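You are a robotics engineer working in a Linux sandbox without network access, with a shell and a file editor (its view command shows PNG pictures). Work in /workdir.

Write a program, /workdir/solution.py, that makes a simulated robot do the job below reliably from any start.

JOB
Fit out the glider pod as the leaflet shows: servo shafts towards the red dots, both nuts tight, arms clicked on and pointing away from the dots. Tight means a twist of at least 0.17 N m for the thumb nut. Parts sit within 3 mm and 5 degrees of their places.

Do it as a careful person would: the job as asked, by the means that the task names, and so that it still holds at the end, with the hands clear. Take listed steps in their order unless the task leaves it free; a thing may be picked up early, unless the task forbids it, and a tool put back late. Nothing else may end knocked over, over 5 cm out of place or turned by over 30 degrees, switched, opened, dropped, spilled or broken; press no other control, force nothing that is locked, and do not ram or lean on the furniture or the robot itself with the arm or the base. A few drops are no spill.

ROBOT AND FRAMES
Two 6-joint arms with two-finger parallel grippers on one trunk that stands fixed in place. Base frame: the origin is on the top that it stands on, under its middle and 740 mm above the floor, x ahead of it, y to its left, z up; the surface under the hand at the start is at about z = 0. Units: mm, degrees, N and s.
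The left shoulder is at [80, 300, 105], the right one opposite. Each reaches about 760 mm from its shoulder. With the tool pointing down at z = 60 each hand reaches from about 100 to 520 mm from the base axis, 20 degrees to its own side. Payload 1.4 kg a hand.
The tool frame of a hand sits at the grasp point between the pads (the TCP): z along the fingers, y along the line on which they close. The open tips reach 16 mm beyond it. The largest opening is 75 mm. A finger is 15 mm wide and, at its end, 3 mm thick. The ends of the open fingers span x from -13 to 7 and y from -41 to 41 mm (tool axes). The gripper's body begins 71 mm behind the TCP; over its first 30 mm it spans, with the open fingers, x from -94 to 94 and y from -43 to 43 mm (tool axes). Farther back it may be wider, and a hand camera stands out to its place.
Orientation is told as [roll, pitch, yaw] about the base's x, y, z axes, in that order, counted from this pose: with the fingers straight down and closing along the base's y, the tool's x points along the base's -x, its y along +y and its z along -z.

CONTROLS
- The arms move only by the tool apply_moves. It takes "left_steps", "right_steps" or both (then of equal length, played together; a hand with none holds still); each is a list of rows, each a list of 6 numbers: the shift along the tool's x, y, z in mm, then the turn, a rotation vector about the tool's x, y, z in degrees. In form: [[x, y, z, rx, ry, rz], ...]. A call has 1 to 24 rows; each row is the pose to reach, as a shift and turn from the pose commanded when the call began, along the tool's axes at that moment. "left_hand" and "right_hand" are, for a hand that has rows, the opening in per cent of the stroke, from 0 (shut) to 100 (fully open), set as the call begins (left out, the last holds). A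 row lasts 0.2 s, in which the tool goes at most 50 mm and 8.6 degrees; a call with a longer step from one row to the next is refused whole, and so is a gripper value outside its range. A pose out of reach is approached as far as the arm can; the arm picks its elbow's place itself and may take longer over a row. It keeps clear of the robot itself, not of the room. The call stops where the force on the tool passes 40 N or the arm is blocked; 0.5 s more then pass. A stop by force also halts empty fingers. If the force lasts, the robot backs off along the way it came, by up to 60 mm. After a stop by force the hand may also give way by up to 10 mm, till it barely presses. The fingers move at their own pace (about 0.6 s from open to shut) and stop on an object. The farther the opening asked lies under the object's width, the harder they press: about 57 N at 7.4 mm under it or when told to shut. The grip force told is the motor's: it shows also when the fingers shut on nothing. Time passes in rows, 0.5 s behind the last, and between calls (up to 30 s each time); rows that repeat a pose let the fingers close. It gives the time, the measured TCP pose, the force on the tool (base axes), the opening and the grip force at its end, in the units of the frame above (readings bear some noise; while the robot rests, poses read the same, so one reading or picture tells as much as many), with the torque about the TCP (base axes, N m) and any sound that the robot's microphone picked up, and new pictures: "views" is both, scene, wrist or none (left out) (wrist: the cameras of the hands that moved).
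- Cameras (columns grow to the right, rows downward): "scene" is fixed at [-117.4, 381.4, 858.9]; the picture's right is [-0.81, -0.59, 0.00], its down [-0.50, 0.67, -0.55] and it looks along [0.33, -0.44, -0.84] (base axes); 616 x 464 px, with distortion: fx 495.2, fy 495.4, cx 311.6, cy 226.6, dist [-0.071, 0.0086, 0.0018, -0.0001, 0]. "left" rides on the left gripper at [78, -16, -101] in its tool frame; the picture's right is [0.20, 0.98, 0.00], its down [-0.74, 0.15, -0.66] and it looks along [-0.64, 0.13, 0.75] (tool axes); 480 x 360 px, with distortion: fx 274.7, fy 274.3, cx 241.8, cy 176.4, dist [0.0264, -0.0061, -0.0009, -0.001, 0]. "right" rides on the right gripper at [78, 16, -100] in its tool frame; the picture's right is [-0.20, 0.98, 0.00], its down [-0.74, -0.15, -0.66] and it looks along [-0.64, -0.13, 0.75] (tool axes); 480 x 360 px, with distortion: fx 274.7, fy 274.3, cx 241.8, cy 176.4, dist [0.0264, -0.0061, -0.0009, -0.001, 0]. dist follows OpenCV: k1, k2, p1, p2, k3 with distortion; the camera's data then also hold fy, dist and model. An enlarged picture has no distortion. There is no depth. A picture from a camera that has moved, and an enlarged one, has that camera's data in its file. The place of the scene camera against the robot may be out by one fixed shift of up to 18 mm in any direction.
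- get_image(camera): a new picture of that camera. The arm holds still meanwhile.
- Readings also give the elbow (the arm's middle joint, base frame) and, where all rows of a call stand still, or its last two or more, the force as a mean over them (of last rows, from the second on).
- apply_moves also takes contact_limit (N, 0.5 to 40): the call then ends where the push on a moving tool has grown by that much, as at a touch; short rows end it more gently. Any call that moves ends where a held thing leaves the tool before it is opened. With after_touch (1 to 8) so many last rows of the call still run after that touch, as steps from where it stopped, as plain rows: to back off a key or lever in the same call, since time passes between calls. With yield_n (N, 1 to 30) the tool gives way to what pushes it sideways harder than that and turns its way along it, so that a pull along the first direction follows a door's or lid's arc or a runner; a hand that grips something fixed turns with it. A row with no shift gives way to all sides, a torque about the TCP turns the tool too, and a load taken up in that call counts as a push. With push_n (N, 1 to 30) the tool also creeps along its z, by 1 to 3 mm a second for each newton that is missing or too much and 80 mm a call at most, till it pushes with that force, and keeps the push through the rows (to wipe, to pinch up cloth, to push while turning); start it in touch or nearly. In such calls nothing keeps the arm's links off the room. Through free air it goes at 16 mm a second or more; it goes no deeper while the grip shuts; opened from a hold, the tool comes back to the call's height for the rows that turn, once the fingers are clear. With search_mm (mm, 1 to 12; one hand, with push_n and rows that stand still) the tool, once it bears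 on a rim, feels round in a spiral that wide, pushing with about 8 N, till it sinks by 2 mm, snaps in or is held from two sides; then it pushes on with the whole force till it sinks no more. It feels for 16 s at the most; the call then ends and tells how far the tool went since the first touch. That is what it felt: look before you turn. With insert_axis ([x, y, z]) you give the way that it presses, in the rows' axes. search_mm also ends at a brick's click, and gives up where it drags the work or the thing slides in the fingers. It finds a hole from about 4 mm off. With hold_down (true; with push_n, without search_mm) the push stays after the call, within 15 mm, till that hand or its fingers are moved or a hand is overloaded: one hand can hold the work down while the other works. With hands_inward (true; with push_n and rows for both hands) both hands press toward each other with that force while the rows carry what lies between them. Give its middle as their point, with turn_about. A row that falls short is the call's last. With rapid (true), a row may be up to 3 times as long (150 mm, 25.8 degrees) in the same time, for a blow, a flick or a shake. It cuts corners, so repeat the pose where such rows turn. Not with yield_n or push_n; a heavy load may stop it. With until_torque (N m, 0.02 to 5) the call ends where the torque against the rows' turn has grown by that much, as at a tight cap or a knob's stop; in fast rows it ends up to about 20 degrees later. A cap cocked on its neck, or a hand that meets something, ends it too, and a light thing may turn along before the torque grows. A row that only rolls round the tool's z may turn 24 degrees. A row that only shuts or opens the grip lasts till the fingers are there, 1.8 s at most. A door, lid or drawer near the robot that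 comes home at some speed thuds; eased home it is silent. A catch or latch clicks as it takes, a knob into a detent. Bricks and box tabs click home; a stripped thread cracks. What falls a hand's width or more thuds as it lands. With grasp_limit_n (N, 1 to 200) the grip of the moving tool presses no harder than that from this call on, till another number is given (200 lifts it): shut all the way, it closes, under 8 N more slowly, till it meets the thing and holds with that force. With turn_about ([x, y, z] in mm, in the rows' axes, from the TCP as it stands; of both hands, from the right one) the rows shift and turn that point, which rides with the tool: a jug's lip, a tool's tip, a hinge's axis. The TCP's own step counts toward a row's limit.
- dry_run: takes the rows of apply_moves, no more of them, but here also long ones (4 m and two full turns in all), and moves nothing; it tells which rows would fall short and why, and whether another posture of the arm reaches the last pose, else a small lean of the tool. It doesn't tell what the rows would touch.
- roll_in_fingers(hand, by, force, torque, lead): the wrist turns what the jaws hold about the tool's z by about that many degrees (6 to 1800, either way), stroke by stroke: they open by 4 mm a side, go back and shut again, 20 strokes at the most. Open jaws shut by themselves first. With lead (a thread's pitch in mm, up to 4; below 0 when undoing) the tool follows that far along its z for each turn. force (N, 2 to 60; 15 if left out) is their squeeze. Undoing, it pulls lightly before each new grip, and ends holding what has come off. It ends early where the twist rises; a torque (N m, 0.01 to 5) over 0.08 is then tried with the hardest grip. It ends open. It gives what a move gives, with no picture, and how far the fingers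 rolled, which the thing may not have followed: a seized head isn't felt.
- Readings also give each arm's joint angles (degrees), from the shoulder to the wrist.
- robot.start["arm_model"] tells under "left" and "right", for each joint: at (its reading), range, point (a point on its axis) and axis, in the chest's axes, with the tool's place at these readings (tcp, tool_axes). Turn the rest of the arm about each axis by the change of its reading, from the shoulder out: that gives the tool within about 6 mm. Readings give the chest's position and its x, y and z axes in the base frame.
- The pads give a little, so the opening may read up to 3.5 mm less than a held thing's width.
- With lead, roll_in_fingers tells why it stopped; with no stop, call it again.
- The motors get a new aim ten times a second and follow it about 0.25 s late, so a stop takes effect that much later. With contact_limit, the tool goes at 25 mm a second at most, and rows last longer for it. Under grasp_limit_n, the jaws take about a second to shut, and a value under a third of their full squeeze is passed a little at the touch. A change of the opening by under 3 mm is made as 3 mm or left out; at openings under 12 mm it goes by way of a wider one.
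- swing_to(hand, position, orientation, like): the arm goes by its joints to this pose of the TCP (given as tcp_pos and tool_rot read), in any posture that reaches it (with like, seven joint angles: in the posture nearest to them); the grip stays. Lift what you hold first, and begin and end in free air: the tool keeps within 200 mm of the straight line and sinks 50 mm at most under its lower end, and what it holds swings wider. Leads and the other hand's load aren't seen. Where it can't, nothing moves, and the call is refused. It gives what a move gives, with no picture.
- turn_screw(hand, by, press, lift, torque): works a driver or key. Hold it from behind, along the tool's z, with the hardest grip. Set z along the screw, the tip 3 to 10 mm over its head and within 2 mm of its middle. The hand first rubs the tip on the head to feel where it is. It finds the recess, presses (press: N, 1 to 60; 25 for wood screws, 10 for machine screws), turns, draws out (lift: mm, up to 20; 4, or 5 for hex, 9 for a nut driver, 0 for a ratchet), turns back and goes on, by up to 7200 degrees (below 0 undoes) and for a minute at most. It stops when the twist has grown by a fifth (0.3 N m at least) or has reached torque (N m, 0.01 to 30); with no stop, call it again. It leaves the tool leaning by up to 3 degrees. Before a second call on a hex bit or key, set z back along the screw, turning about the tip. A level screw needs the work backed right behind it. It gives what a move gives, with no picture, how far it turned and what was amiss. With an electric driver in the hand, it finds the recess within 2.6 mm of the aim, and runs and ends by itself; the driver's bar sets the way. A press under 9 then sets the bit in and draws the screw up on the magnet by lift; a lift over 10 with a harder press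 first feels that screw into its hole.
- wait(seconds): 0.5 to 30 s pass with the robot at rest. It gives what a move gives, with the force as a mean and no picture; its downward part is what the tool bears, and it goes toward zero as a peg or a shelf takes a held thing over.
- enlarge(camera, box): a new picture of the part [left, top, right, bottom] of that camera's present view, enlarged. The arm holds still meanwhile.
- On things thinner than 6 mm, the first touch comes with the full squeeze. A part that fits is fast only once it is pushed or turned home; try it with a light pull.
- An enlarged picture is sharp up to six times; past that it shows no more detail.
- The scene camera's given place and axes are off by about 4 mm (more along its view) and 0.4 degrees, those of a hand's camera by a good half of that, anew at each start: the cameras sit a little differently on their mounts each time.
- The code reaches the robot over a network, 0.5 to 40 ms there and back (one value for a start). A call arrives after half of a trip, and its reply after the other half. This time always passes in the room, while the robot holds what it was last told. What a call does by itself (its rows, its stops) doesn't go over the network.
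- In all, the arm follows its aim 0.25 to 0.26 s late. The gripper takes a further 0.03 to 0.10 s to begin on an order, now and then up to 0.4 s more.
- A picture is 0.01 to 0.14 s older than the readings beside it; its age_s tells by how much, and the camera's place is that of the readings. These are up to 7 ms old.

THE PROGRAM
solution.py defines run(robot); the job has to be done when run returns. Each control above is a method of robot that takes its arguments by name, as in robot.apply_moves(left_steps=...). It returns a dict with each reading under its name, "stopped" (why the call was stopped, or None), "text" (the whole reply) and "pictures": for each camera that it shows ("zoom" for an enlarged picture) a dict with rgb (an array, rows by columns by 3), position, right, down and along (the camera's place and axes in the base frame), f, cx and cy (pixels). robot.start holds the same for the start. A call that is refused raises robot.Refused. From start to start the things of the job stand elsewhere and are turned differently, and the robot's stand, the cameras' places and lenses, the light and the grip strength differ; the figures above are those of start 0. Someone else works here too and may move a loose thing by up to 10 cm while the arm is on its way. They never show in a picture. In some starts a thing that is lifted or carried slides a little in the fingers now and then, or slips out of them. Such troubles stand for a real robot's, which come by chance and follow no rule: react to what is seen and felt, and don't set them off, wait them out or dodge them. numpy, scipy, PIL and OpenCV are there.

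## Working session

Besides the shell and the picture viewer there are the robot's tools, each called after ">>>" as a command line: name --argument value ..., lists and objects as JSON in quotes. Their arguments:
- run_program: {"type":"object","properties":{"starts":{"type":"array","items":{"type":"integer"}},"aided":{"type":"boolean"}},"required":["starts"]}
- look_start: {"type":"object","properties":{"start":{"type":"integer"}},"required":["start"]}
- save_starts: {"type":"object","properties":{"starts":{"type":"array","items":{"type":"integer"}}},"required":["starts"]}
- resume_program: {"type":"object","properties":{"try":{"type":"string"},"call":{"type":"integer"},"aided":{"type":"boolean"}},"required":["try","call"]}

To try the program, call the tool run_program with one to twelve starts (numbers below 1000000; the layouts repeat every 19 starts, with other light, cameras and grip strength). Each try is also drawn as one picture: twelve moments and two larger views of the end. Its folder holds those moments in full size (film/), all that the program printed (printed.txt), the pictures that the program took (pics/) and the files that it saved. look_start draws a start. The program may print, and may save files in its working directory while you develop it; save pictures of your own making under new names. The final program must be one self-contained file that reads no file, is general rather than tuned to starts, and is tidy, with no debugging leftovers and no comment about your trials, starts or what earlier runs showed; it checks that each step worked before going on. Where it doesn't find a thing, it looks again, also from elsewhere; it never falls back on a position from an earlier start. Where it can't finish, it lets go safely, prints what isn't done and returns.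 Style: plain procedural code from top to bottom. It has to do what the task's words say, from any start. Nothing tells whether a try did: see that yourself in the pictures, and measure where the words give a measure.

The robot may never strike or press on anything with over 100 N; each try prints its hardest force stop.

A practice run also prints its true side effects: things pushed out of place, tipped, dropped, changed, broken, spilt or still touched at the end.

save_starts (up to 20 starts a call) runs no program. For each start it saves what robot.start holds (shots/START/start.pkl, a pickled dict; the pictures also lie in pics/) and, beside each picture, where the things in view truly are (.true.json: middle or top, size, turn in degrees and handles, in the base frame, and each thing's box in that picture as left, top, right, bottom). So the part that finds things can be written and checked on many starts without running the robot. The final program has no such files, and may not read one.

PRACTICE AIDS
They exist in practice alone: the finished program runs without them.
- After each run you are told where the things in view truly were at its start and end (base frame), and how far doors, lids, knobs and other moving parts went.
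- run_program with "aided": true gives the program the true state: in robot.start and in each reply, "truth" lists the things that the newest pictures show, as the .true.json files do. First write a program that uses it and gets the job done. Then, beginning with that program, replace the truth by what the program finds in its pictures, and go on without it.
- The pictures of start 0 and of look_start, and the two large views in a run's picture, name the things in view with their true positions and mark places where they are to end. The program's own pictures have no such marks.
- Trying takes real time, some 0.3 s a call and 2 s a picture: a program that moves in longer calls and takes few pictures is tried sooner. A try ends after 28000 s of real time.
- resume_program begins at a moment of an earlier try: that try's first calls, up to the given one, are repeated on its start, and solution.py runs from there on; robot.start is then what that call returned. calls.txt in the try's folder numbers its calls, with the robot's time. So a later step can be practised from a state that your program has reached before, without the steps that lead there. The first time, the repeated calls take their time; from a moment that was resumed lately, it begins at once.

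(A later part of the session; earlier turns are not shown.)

View /workdir/tmp/seq.png

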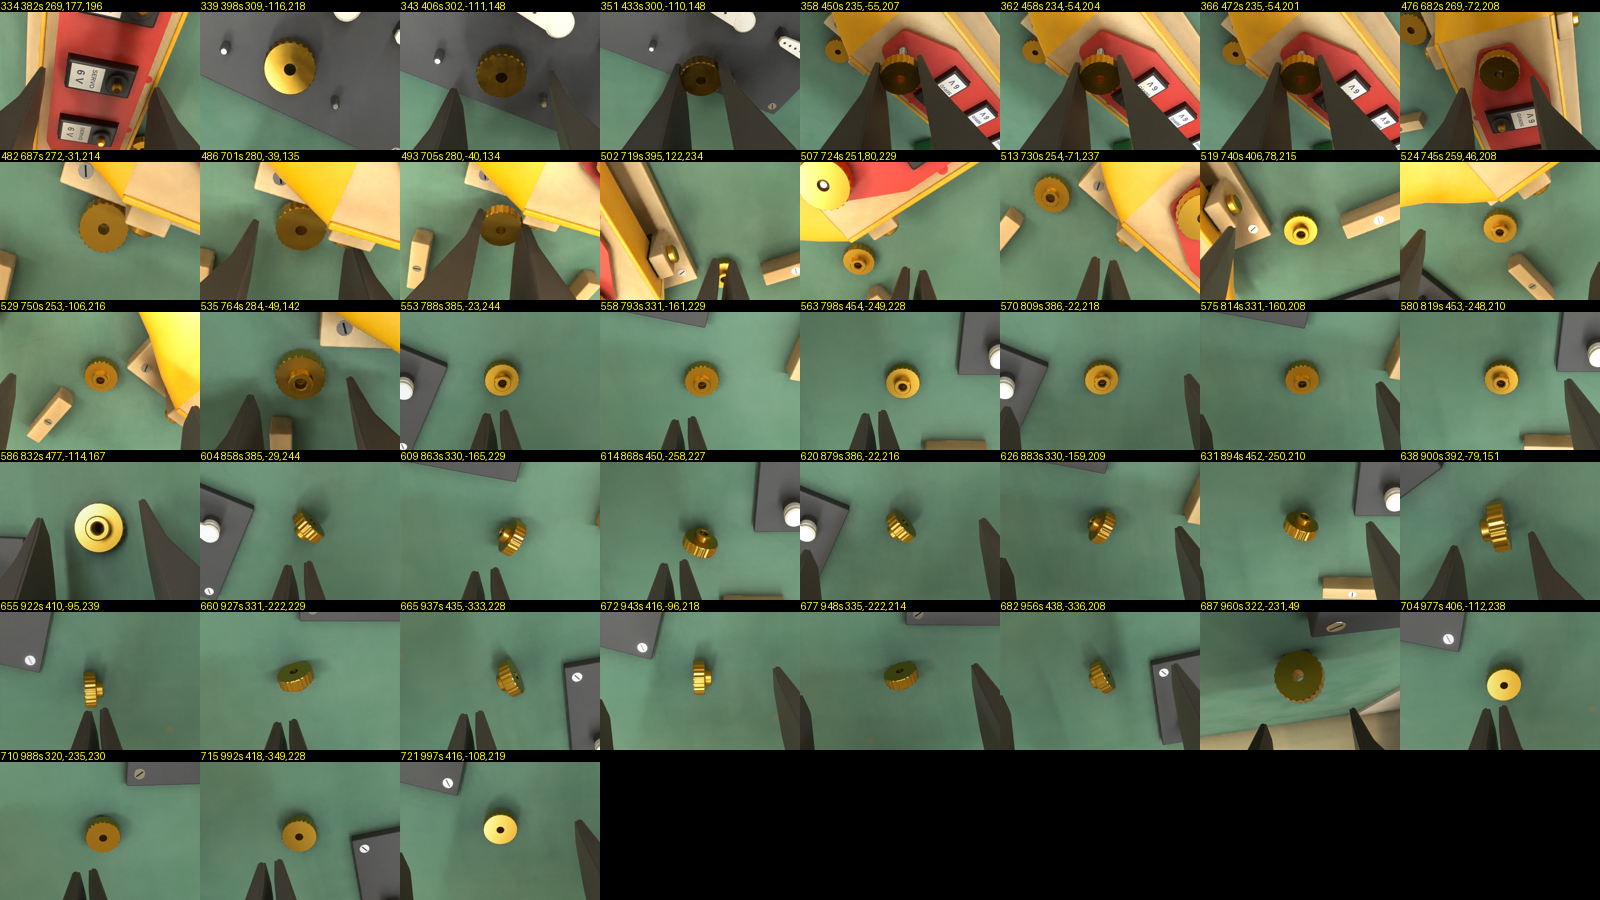

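```bash
cd /workdir && cat src/x_force.py; cat src/x_dev.py; cat src/x_exp.py; ls runs | tail -50 | tr '\n' ' '
```

```text
_grasp=grasp
FORCED=[0]
def grasp(job,hand,tool,grip):
    if sys._getframe(1).f_code.co_name=='pick' and grip.width==11.6 and 25<tool[2,3]<50: tool=raised(tool,-3.3)
    return _grasp(job,hand,tool,grip)


import pickle,time,sys,os
np.set_printoptions(precision=2,suppress=True,linewidth=200)
VIEWS=[];NCALL=[0];LAST={};FITS=[]
def say(*a): print(*[('%.2f'%x if isinstance(x,float) else x) for x in a],file=LOG,flush=True)
LOG=open('log.txt','w')
class Spy:
    def __init__(s,r): s.r=r;s.start=r.start;s.Refused=r.Refused
    def __getattr__(s,n):
        def f(**k):
            NCALL[0]+=1;rep=getattr(s.r,n)(**k)
            if 'truth' in rep and rep['truth']: LAST['truth']=rep['truth']
            if 't' in rep: LAST['reply']={a:b for a,b in rep.items() if a!='pictures'}
            extra=[l for l in rep['text'].split('\n') if not l.strip().startswith(('t:','left_','right_','chest','left joints allow','right joints allow','stops so far')) and l.strip()] if 't' in rep else []
            if rep.get('stopped') or extra: say('  #%d'%NCALL[0],n,'STOP' if rep.get('stopped') else '',rep.get('stopped') or '',' | '.join(extra)[:500])
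            return rep
        return f
_look=look
def look(*a,**k):
    v=_look(*a,**k);VIEWS.append([SimpleNamespace(**{**vars(x),'rgb':None,'channels':None,'hand':x.hand.name,'hidden':cv2.imencode('.png',x.hidden.astype(np.uint8))[1]}) for x in v])
    for x in v: x.index=len(VIEWS)-1
    return v
_fit=fit
def fit(views,outline,guess,spread,reach,solids=(),pivot=np.eye(4)):
    f=_fit(views,outline,guess,spread,reach,solids,pivot);who=sys._getframe(1).f_code.co_name
    if who=='<listcomp>': who=sys._getframe(2).f_code.co_name
    if who not in('spot','<genexpr>'):
        say('    v%d'%views[0].index,who,'sh',float(f.share),f.hits,as_step(inv(guess@pivot)@f.pose@pivot))
        FITS.append(dict(view=views[0].index,who=who,cams=[v.camera for v in views],outline=outline,guess=guess,spread=spread,reach=reach,solids=list(solids),pivot=pivot,pose=f.pose))
    return f
def dump(job):
    r=job.robot;job.robot=None;pickle.dump((VIEWS,FITS,job),open('views.pkl','wb'));job.robot=r
def checkpoint(job,*more):
    r=job.robot;job.robot=None;pickle.dump((job,more),open('ck_%d.pkl'%NCALL[0],'wb'));job.robot=r;say('CK',NCALL[0])
def restore(robot,run,call):
    job,more=pickle.load(open('/workdir/runs/%s/ck_%d.pkl'%(run,call),'rb'));job.robot=Spy(robot);NCALL[0]=call
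    if 'left_tcp_pos' in robot.start: [take_readings(h,robot.start) for h in job.hands]
    return (job,*more)
def state(hand,tag='',goal=None):
    r=LAST['reply'];h=hand.name
    say('  #%d'%NCALL[0],tag,'' if goal is None else as_step(inv(goal)@true_tool(hand)@(hand.held.in_hand if hand.held else np.eye(4))),'F',np.array(r[h+'_ft_force']),'M',np.array(r[h+'_moment']),'w',r[h+'_gripper_width'],r[h+'_grasp_force'],'t',r['t'])
def truth(name):
    for t in LAST.get('truth',[]):
        if name in t['name']: say('     truth',t['name'],t['centre'],t['yaw'],t['tilt'],t['foot_top_z'])
def spy(name,after):
    f=globals()[name]
    def g(*a,**k):
        r=f(*a,**k);after(r,*a,**k);return r
    globals()[name]=g
spy('twist',lambda r,job,hand,turn: say('    twist',turn,r,hand.width))
spy('choose',lambda w,job,kind,goal: say('WAY #%d'%NCALL[0],kind,w.hand.name,w.grip.width,w.grip.lean,{'fit':True,'stop':False,'drag':'drag'}[w.aim],'o%d'%w.grip.opening,w.thing.pose[:3,3],float(yaw_of(w.thing.pose)),'' if not w.thing.lie else 'TURN' if abs(w.pose[2,:3]-w.thing.pose[2,:3]).max()>0.01 else 'MOVE'))
spy('pick',lambda r,job,w: state(w.hand,'pick %s'%r))
spy('line_up',lambda r,job,h,p: state(h,'lined %s'%r,p))
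spy('push',lambda r,job,h,f,**k: state(h,'push %s %s'%(f,k or ''),LAST.get('goal',np.eye(4))))
spy('enter',lambda r,job,w: state(w.hand,'enter %s'%r,w.pose))
spy('screw_down',lambda r,job,w: say('  screw',r))
spy('click_on',lambda r,job,w: state(w.hand,'click %s'%r,LAST['goal']))
spy('tighten_again',lambda r,job,w: say('  again',r))
_stand=stand
def stand(job,hand,rows,opening=None,**k):
    z=true_tool(hand)[2,3];r=_stand(job,hand,rows,opening,**k);fr=sys._getframe(1)
    if fr.f_code.co_name=='grasp' and opening==0: say('    shut dz',float(z-fr.f_locals['tool'][2,3]),as_step(inv(fr.f_locals['tool'])@true_tool(hand))[:3],hand.width)
    return r
spy('come_near',lambda r,job,h,tool,g: state(h,'near %s %s'%(r,h.joints),raised(tool,g.over)))
_glide=glide
def glide(job,hand,target,*a,**k):
    r=_glide(job,hand,target,*a,**k)
    if sys._getframe(1).f_code.co_name=='grasp' and norm(true_tool(hand)[:3,3]-target[:3,3])>3: state(hand,'  off %s'%hand.joints,target)
    return r
spy('in_place',lambda r,job,h,t,g: say('  in_place',r,as_step(inv(g)@t.pose)))
spy('survey',lambda r,job,h,*a: say('  survey',h.name))
spy('take_stock',lambda r,job: (say('stock',[(t.kind+'?'*(t.state=='doubtful'),*np.round(t.pose[:2,3]).astype(int).tolist()) for t in job.things]),checkpoint(job)))
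spy('fit_part',lambda r,job,k,g: (job.__dict__.setdefault('done',[]).append(r),checkpoint(job)))
_install=install
def install(job,way): LAST['goal']=way.pose;return _install(job,way)
_new_job=new_job
def new_job(robot):
    if RESUME:
        job=restore(robot,*RESUME)[0];job.heard=[]
    else: job=_new_job(Spy(robot))
    LAST['job']=job;return job
_take_stock=take_stock
def take_stock(job):
    if not RESUME: _take_stock(job)
_fit_part=fit_part
def fit_part(job,kind,goal):
    for w in getattr(job,'done',[]):
        if w.thing.kind==kind and apart(w.pose,goal)<15: return w
    return _fit_part(job,kind,goal)
_tighten_again=tighten_again
def tighten_again(job,way): return any(w.thing.kind=='arm' for w in getattr(job,'done',[])) or _tighten_again(job,way)
_run=run
def run(robot):
    try: _run(robot)
    except Exception:
        import traceback;say(traceback.format_exc());print('CRASH',traceback.format_exc()[-300:])
    finally: dump(LAST['job']);say('END',NCALL[0])

spy('low_route',lambda p,job,h,end: say('  low', None if p is None else ' '.join('%d'%carried(posed(h,j),hand_points(h.width,h.held))[:,2].min() for j in p)))
spy('look_around',lambda r,job,h,p: (say('  around',[(t.kind+'?'*(t.state=='doubtful')+'~'*bool(t.lie),*np.round(t.pose[:3,3]).astype(int).tolist()) for t in job.things if t.state!='fitted']),checkpoint(job)))

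_passable=passable
def passable(job,hand,path):
    r=_passable(job,hand,path)
    if not r and sys._getframe(1).f_code.co_name=='low_route': say('  impassable')
    return r
def lie_text(one): return '%s sh %.2f at %s'%('up' if one.lie is None else tuple(int(x) for x in one.lie.turn),one.share,one.pose[:3,3].round())
_lie_at=lie_at
def lie_at(views,kind,point):
    one=_lie_at(views,kind,point);LAST['lie']=lie_text(one);say('    lie',sys._getframe(1).f_code.co_name,len(views),kind,LAST['lie']);return one
_find_tumbled=find_tumbled
def find_tumbled(view,thing):
    p=thing.pose;r=_find_tumbled(view,thing);say('    tumbled v%d'%view.index,r,thing.pose[:3,3]-p[:3,3]);return r
spy('put_down',lambda r,job,w,p: state(w.hand,'put %s at %s'%(r,p[:3,3].round())))
spy('drag',lambda r,job,w: state(w.hand,'dragged to %s'%w.pose[:3,3].round()))
spy('approach',lambda r,job,w: r or say('  approach False','known' if w.thing.score==np.inf else 'lost',w.thing.pose[:3,3]))
058_start290 058_start291 059_start292 059_start293 059_start294 059_start295 059_start296 059_start297 059_start298 059_start299 059_start300 059_start301 059_start302 059_start303 060_start302 060_start321 060_start340 060_start359 060_start378 060_start397 060_start416 060_start435 061_start302 061_start321 061_start416 061_start435 062_start302 062_start359 062_start397 062_start435 062_start454 062_start473 062_start492 062_start511 062_start530 062_start549 062_start568 062_start587 063_start600 063_start601 063_start602 063_start603 063_start604 063_start605 063_start606 063_start607 063_start608 063_start609 063_start610 063_start611 
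```

```bash
cd /workdir && python - <<'EOF'
L=[l.split() for l in open('runs/063_start608/calls.txt')]
# compact call trace: one letter per call with its duration
out=[];pt=0
for n,t,_,k in L:
    t=float(t); d=t-pt; pt=t
    if k=='apply_moves': out.append(f'{d:.1f}')
    elif k=='get_image': out.append(f'\n[{n} {t:.0f}s]')
    elif k=='dry_run': out.append('d')
print(' '.join(out))
EOF
```

```text
1.6 
[3 3s] 3.8 
[7 7s] 2.4 
[11 11s] 2.5 2.5 
[16 17s] 3.8 
[19 22s] 2.4 
[22 25s] 1.8 
[25 28s] 3.7 
[28 33s] 5.3 
[31 39s] 4.9 
[34 45s] 1.9 
[37 48s] 5.4 1.9 
[41 56s] 3.8 
[45 61s] 2.4 
[49 64s] 2.6 
[53 68s] 3.7 
[56 73s] 2.3 
[59 76s] 1.8 
[62 79s] 3.8 
[65 84s] 5.4 
[68 90s] 5.0 
[71 96s] 2.0 
[74 99s] 5.4 6.6 
[78 112s] 2.4 
[81 116s] 4.0 
[84 121s] 2.9 
[87 125s] 2.4 
[90 128s] 2.6 
[93 132s] 3.6 
[96 136s] 5.7 1.4 4.0 
[101 149s] 2.3 
[104 152s] 4.1 
[107 157s] 2.8 
[110 161s] 2.3 
[113 164s] 2.2 
[116 168s] 3.5 
[119 172s] 5.3 0.9 10.8 
[124 190s] 1.4 
[128 193s] 1.2 0.9 1.0 1.5 
[135 198s] d 5.3 0.7 
[141 206s] 0.8 
[145 207s] 0.8 
[149 209s] 0.8 
[153 211s] 0.8 
[157 213s] 3.3 1.0 0.9 0.9 1.0 1.7 
[166 223s] 1.4 5.4 1.5 
[172 232s] 1.4 
[176 235s] 1.3 0.9 0.9 1.6 
[183 240s] d 5.3 1.7 0.7 
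[190 249s] 0.8 
[194 251s] 0.8 
[198 253s] 0.8 
[202 255s] 1.0 
[206 257s] 0.8 
[210 259s] 3.2 0.9 1.0 1.7 
[217 267s] 4.1 3.6 
[222 276s] 1.4 
[226 278s] 0.9 
[230 280s] 1.0 1.3 1.0 1.5 
[237 286s] d 5.4 2.9 0.7 
[244 296s] 0.8 
[248 298s] 0.8 
[252 300s] 3.4 0.9 0.7 0.9 1.0 1.7 
[261 309s] 1.3 4.3 
[266 316s] 1.9 
[270 319s] 0.9 1.4 1.4 1.1 
[277 325s] d 3.7 2.0 
[283 332s] 2.0 
[287 335s] 0.8 
[291 336s] 0.8 
[295 338s] 2.6 2.5 0.9 0.9 1.4 
[303 348s] 1.2 1.0 d d d d d d d d d d d d d d d d d d d d d d d d d d d d d d d d d d d d d d d d d d d d d d d d d d d d d d d d d d d d d d d d d d d 5.5 
[376 358s] 2.0 
[380 361s] 1.0 1.0 0.9 1.3 
[387 367s] d 5.3 0.7 0.7 
[394 375s] 0.8 
[398 376s] 0.8 
[402 378s] 0.8 
[406 380s] 0.8 
[410 382s] 1.9 0.9 4.2 1.3 0.9 5.2 0.7 1.3 6.0 1.3 1.0 5.1 0.7 1.0 7.1 1.3 1.0 5.1 0.8 0.9 7.6 1.4 0.7 5.2 0.7 0.9 8.2 1.3 0.9 5.2 0.7 0.9 8.8 1.3 1.0 5.1 0.8 1.0 7.5 1.3 1.0 5.1 0.8 0.9 8.0 1.3 0.9 5.2 0.7 0.9 6.8 1.3 0.9 5.2 0.7 0.9 8.8 1.3 0.9 5.2 0.7 0.9 6.4 1.3 1.0 5.1 0.7 0.9 6.4 1.3 1.0 5.1 0.7 1.0 8.7 1.3 1.0 5.1 0.8 0.9 8.7 1.4 0.9 5.1 0.8 0.9 2.0 1.3 1.3 1.3 1.4 1.3 1.3 1.4 1.3 1.3 1.3 1.4 1.3 0.9 1.5 
[514 637s] 1.6 0.9 d d d d d d d d d 6.1 4.5 
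[530 651s] 1.9 
[534 654s] 1.2 0.9 1.1 0.9 0.8 0.9 1.3 
[544 662s] d 5.4 3.3 
[550 672s] 1.3 1.9 0.9 1.5 
[557 679s] 6.2 5.9 1.4 
[563 694s] 2.0 
[567 697s] 0.9 1.0 0.9 1.3 
[574 702s] d 3.1 0.7 
[580 707s] 0.8 
[584 709s] 0.8 
[588 711s] 0.8 
[592 713s] 1.8 1.0 0.9 0.9 4.6 1.3 1.0 5.1 0.8 1.1 6.3 1.4 0.9 5.2 0.7 0.9 5.6 1.3 0.9 5.2 0.7 0.9 7.2 1.3 0.9 5.2 0.7 0.9 7.6 1.3 1.0 5.1 0.7 1.0 7.9 1.4 0.9 5.2 0.8 0.9 7.2 1.3 0.9 5.2 0.7 0.9 7.6 1.3 0.9 5.2 0.8 0.9 6.8 1.3 1.0 5.1 0.7 1.0 6.3 1.3 1.0 5.1 0.8 0.9 8.0 1.3 0.9 5.2 0.8 0.9 7.2 1.3 0.7 5.2 0.7 0.9 6.0 1.3 0.9 5.2 0.7 0.9 6.8 1.3 0.9 5.2 0.7 1.0 1.6 1.4 1.3 1.3 1.3 1.3 1.4 1.3 1.3 1.4 1.3 0.7 1.5 
[696 958s] 3.0 5.0 0.7 
[702 967s] 1.1 0.9 1.0 1.1 1.3 1.3 1.4 1.3 1.3 1.1 1.6 
[716 982s] 0.9 0.9 d d d d d d d d d 2.7 
[731 988s] 1.8 
[735 991s] 1.0 0.9 1.0 1.1 
[742 996s] d 4.5 0.8 
[748 1002s] 0.8 
[752 1004s] 0.8 
[756 1006s] 0.8 
[760 1008s] 0.8 
[764 1010s] 0.8 
[768 1012s] 1.4 0.9 0.9 0.9 2.2 2.1 0.9 1.6 0.9 0.9 0.9 1.2 1.3 
[784 1029s] 0.9 0.9 d d d d d 3.0 
[795 1035s] 1.8 
[799 1038s] 1.2 1.0 0.9 1.1 
[806 1043s] d 5.3 1.0 0.7 
[813 1051s] 0.8 
[817 1053s] 0.8 
[821 1055s] 0.8 
[825 1056s] 0.8 
[829 1058s] 0.8 
[833 1060s] 1.4 0.9 2.1 2.2 0.9 1.5 0.9 1.0 0.9 0.9 1.3 
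[847 1075s] 0.8 1.0 d d d d 3.3 
[857 1082s] 1.9 
[861 1084s] 0.8 
[865 1086s] 0.8 1.1 0.9 1.2 
[872 1091s] d 5.3 1.9 0.9 
[879 1101s] 0.8 
[883 1102s] 0.8 
[887 1104s] 0.8 
[891 1106s] 1.2 0.9 0.7 1.0 2.1 2.1 0.9 1.6 0.9 0.9 0.9 0.8 0.9 0.9 1.3 1.0 
[910 1125s] 4.7 1.1 d d d d 1.4 d 1.3 d d 1.3 d d 1.3 d 1.4 d d 2.5 
[933 1142s] 1.8 
[937 1145s] 1.0 1.0 0.9 1.3 
[944 1150s] d 5.3 1.1 0.7 
[951 1158s] 0.8 
[955 1160s] 0.8 
[959 1162s] 2.6 0.9 0.7 1.0 0.9 1.5 
[968 1171s] 5.4 6.4 1.0 
[974 1184s] 2.8 
[978 1188s] 4.2 4.7 
[983 1198s] 4.3 4.6 
[988 1208s] 1.8 
[992 1211s] 1.8 
[996 1214s] 4.6
```

```bash
cd /workdir && sed -n 294,302p runs/063_start608/calls.txt && cat > solution.py <<'EOF'
def run(robot):
    print(robot.start.get("stopped")); print(robot.start["text"])
EOF
```

```text
294 338.2 s wait
295 338.2 s get_image
296 338.3 s enlarge
297 340.9 s apply_moves
298 343.4 s apply_moves
299 344.3 s apply_moves
300 345.2 s apply_moves
301 346.6 s apply_moves
302 347.6 s wait
```

>>> resume_program --try "063_start608" --call 298

```text
start 608: the program ran to its end; ended at 343 s after 0 calls; force stops 1, the hardest at 40 N; side effects: pod frame is still touched; picture: runs/064_start608/film.png
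truly, at the start (base frame, mm): standard servo middle [398.0, -132.0, 23.0], turned -71.0 degrees; standard servo middle [329.0, 180.0, 23.0], turned -80.0 degrees; standard servo middle [324.0, 120.0, 23.0], turned 137.0 degrees; clamp frame middle [314.0, -85.0, 18.0], turned -90.0 degrees; receiver battery middle [245.0, 281.0, 15.0], turned -135.0 degrees; servo arm middle [182.0, -243.0, 21.0], turned -90.0 degrees; servo arm middle [234.0, -243.0, 21.0], turned -90.0 degrees; servo arm middle [286.0, -243.0, 21.0], turned -90.0 degrees; thumb nut middle [404.0, -300.0, 7.0], turned 134.0 degrees; thumb nut middle [226.0, -365.0, 7.0], turned -72.0 degrees; top spar middle [294.0, 343.0, 15.0], turned 0.0 degrees; top spar middle [294.0, 374.0, 15.0], turned 0.0 degrees; trailing edge strip middle [294.0, 405.0, 18.0], turned 0.0 degrees; leading edge strip middle [294.0, 436.0, 20.0], turned 0.0 degrees; slotted spar middle [294.0, 467.0, 19.0], turned 0.0 degrees; slotted spar middle [294.0, 498.0, 19.0], turned 0.0 degrees
truly, at the end (base frame, mm): standard servo middle [185.0, 45.0, 53.0], turned -90.0 degrees; standard servo middle [185.0, -45.0, 53.0], turned -90.0 degrees; standard servo middle [185.0, 0.0, 53.0], turned -90.0 degrees; clamp frame middle [185.0, 0.0, 62.0], turned -90.0 degrees; receiver battery middle [245.0, 281.0, 15.0], turned -135.0 degrees; thumb nut middle [404.0, -300.0, 7.0], turned 134.0 degrees; thumb nut middle [226.0, -365.0, 7.0], turned -72.0 degrees; top spar middle [294.0, 374.0, 15.0], turned 0.0 degrees; trailing edge strip middle [294.0, 405.0, 18.0], turned 0.0 degrees; top spar middle [294.0, 343.0, 15.0], turned 0.0 degrees; leading edge strip middle [294.0, 436.0, 20.0], turned 0.0 degrees; slotted spar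 middle [294.0, 467.0, 19.0], turned 0.0 degrees; slotted spar middle [294.0, 498.0, 19.0], turned 0.0 degrees; wing joiner rod middle [367.0, 625.0, 24.0], turned -90.0 degrees; glider leaflet middle [543.0, -30.0, 133.0], turned -90.0 degrees
stopped in row 8 (right hand): the force on the tool passed its limit at 40 N (the readings are from after the stop); the commanded pose is now the measured one
t: 343.4
left_tcp_pos: [247.7, 374.4, 143.4]
left_tool_rot: [-1.4, 0.6, 24.0]
left_ft_force: [0.3, 0.2, 1.4]
left_mean force: [0.58, -0.06, -0.08]
left_moment: [-0.01, -0.05, -0.01]
left_gripper_width: 31.8
left_grasp_force: 0.1
left_joint angles: [-23.0, -5.1, 0.0, 105.5, 80.2, 88.6, 0.9]
left_elbow: [57.0, 298.9, 368.3]
right_tcp_pos: [180.8, 12.2, 77.1]
right_tool_rot: [0.9, 7.6, 92.3]
right_ft_force: [0.7, 0.3, 0.5]
right_mean force: [1.52, 5.55, 9.24]
right_moment: [-0.04, 0.05, 0.0]
right_gripper_width: 54.9
right_grasp_force: 57.1
right_joint angles: [72.3, 30.7, 0.0, 78.2, 78.6, 91.7, -19.9]
right_elbow: [107.1, -151.9, 331.9]
right joints allow a turn about the tool's z of: [140.0, -100.0]
chest position: [0.0, -0.1, 104.9]
chest axes: [[1.0, 0.0, 0.0], [0.0, 1.0, 0.0], [0.0, 0.0, 1.0]]
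stops so far: 1, the hardest at 40 N
stopped in row 8 (right hand): the force on the tool passed its limit at 40 N (the readings are from after the stop); the commanded pose is now the measured one
```

```bash
cd /workdir && cp tmp/solution_plain_062.py solution.py && cmp solution.py runs/063_start608/solution.py && echo restored
```

```text
restored
```

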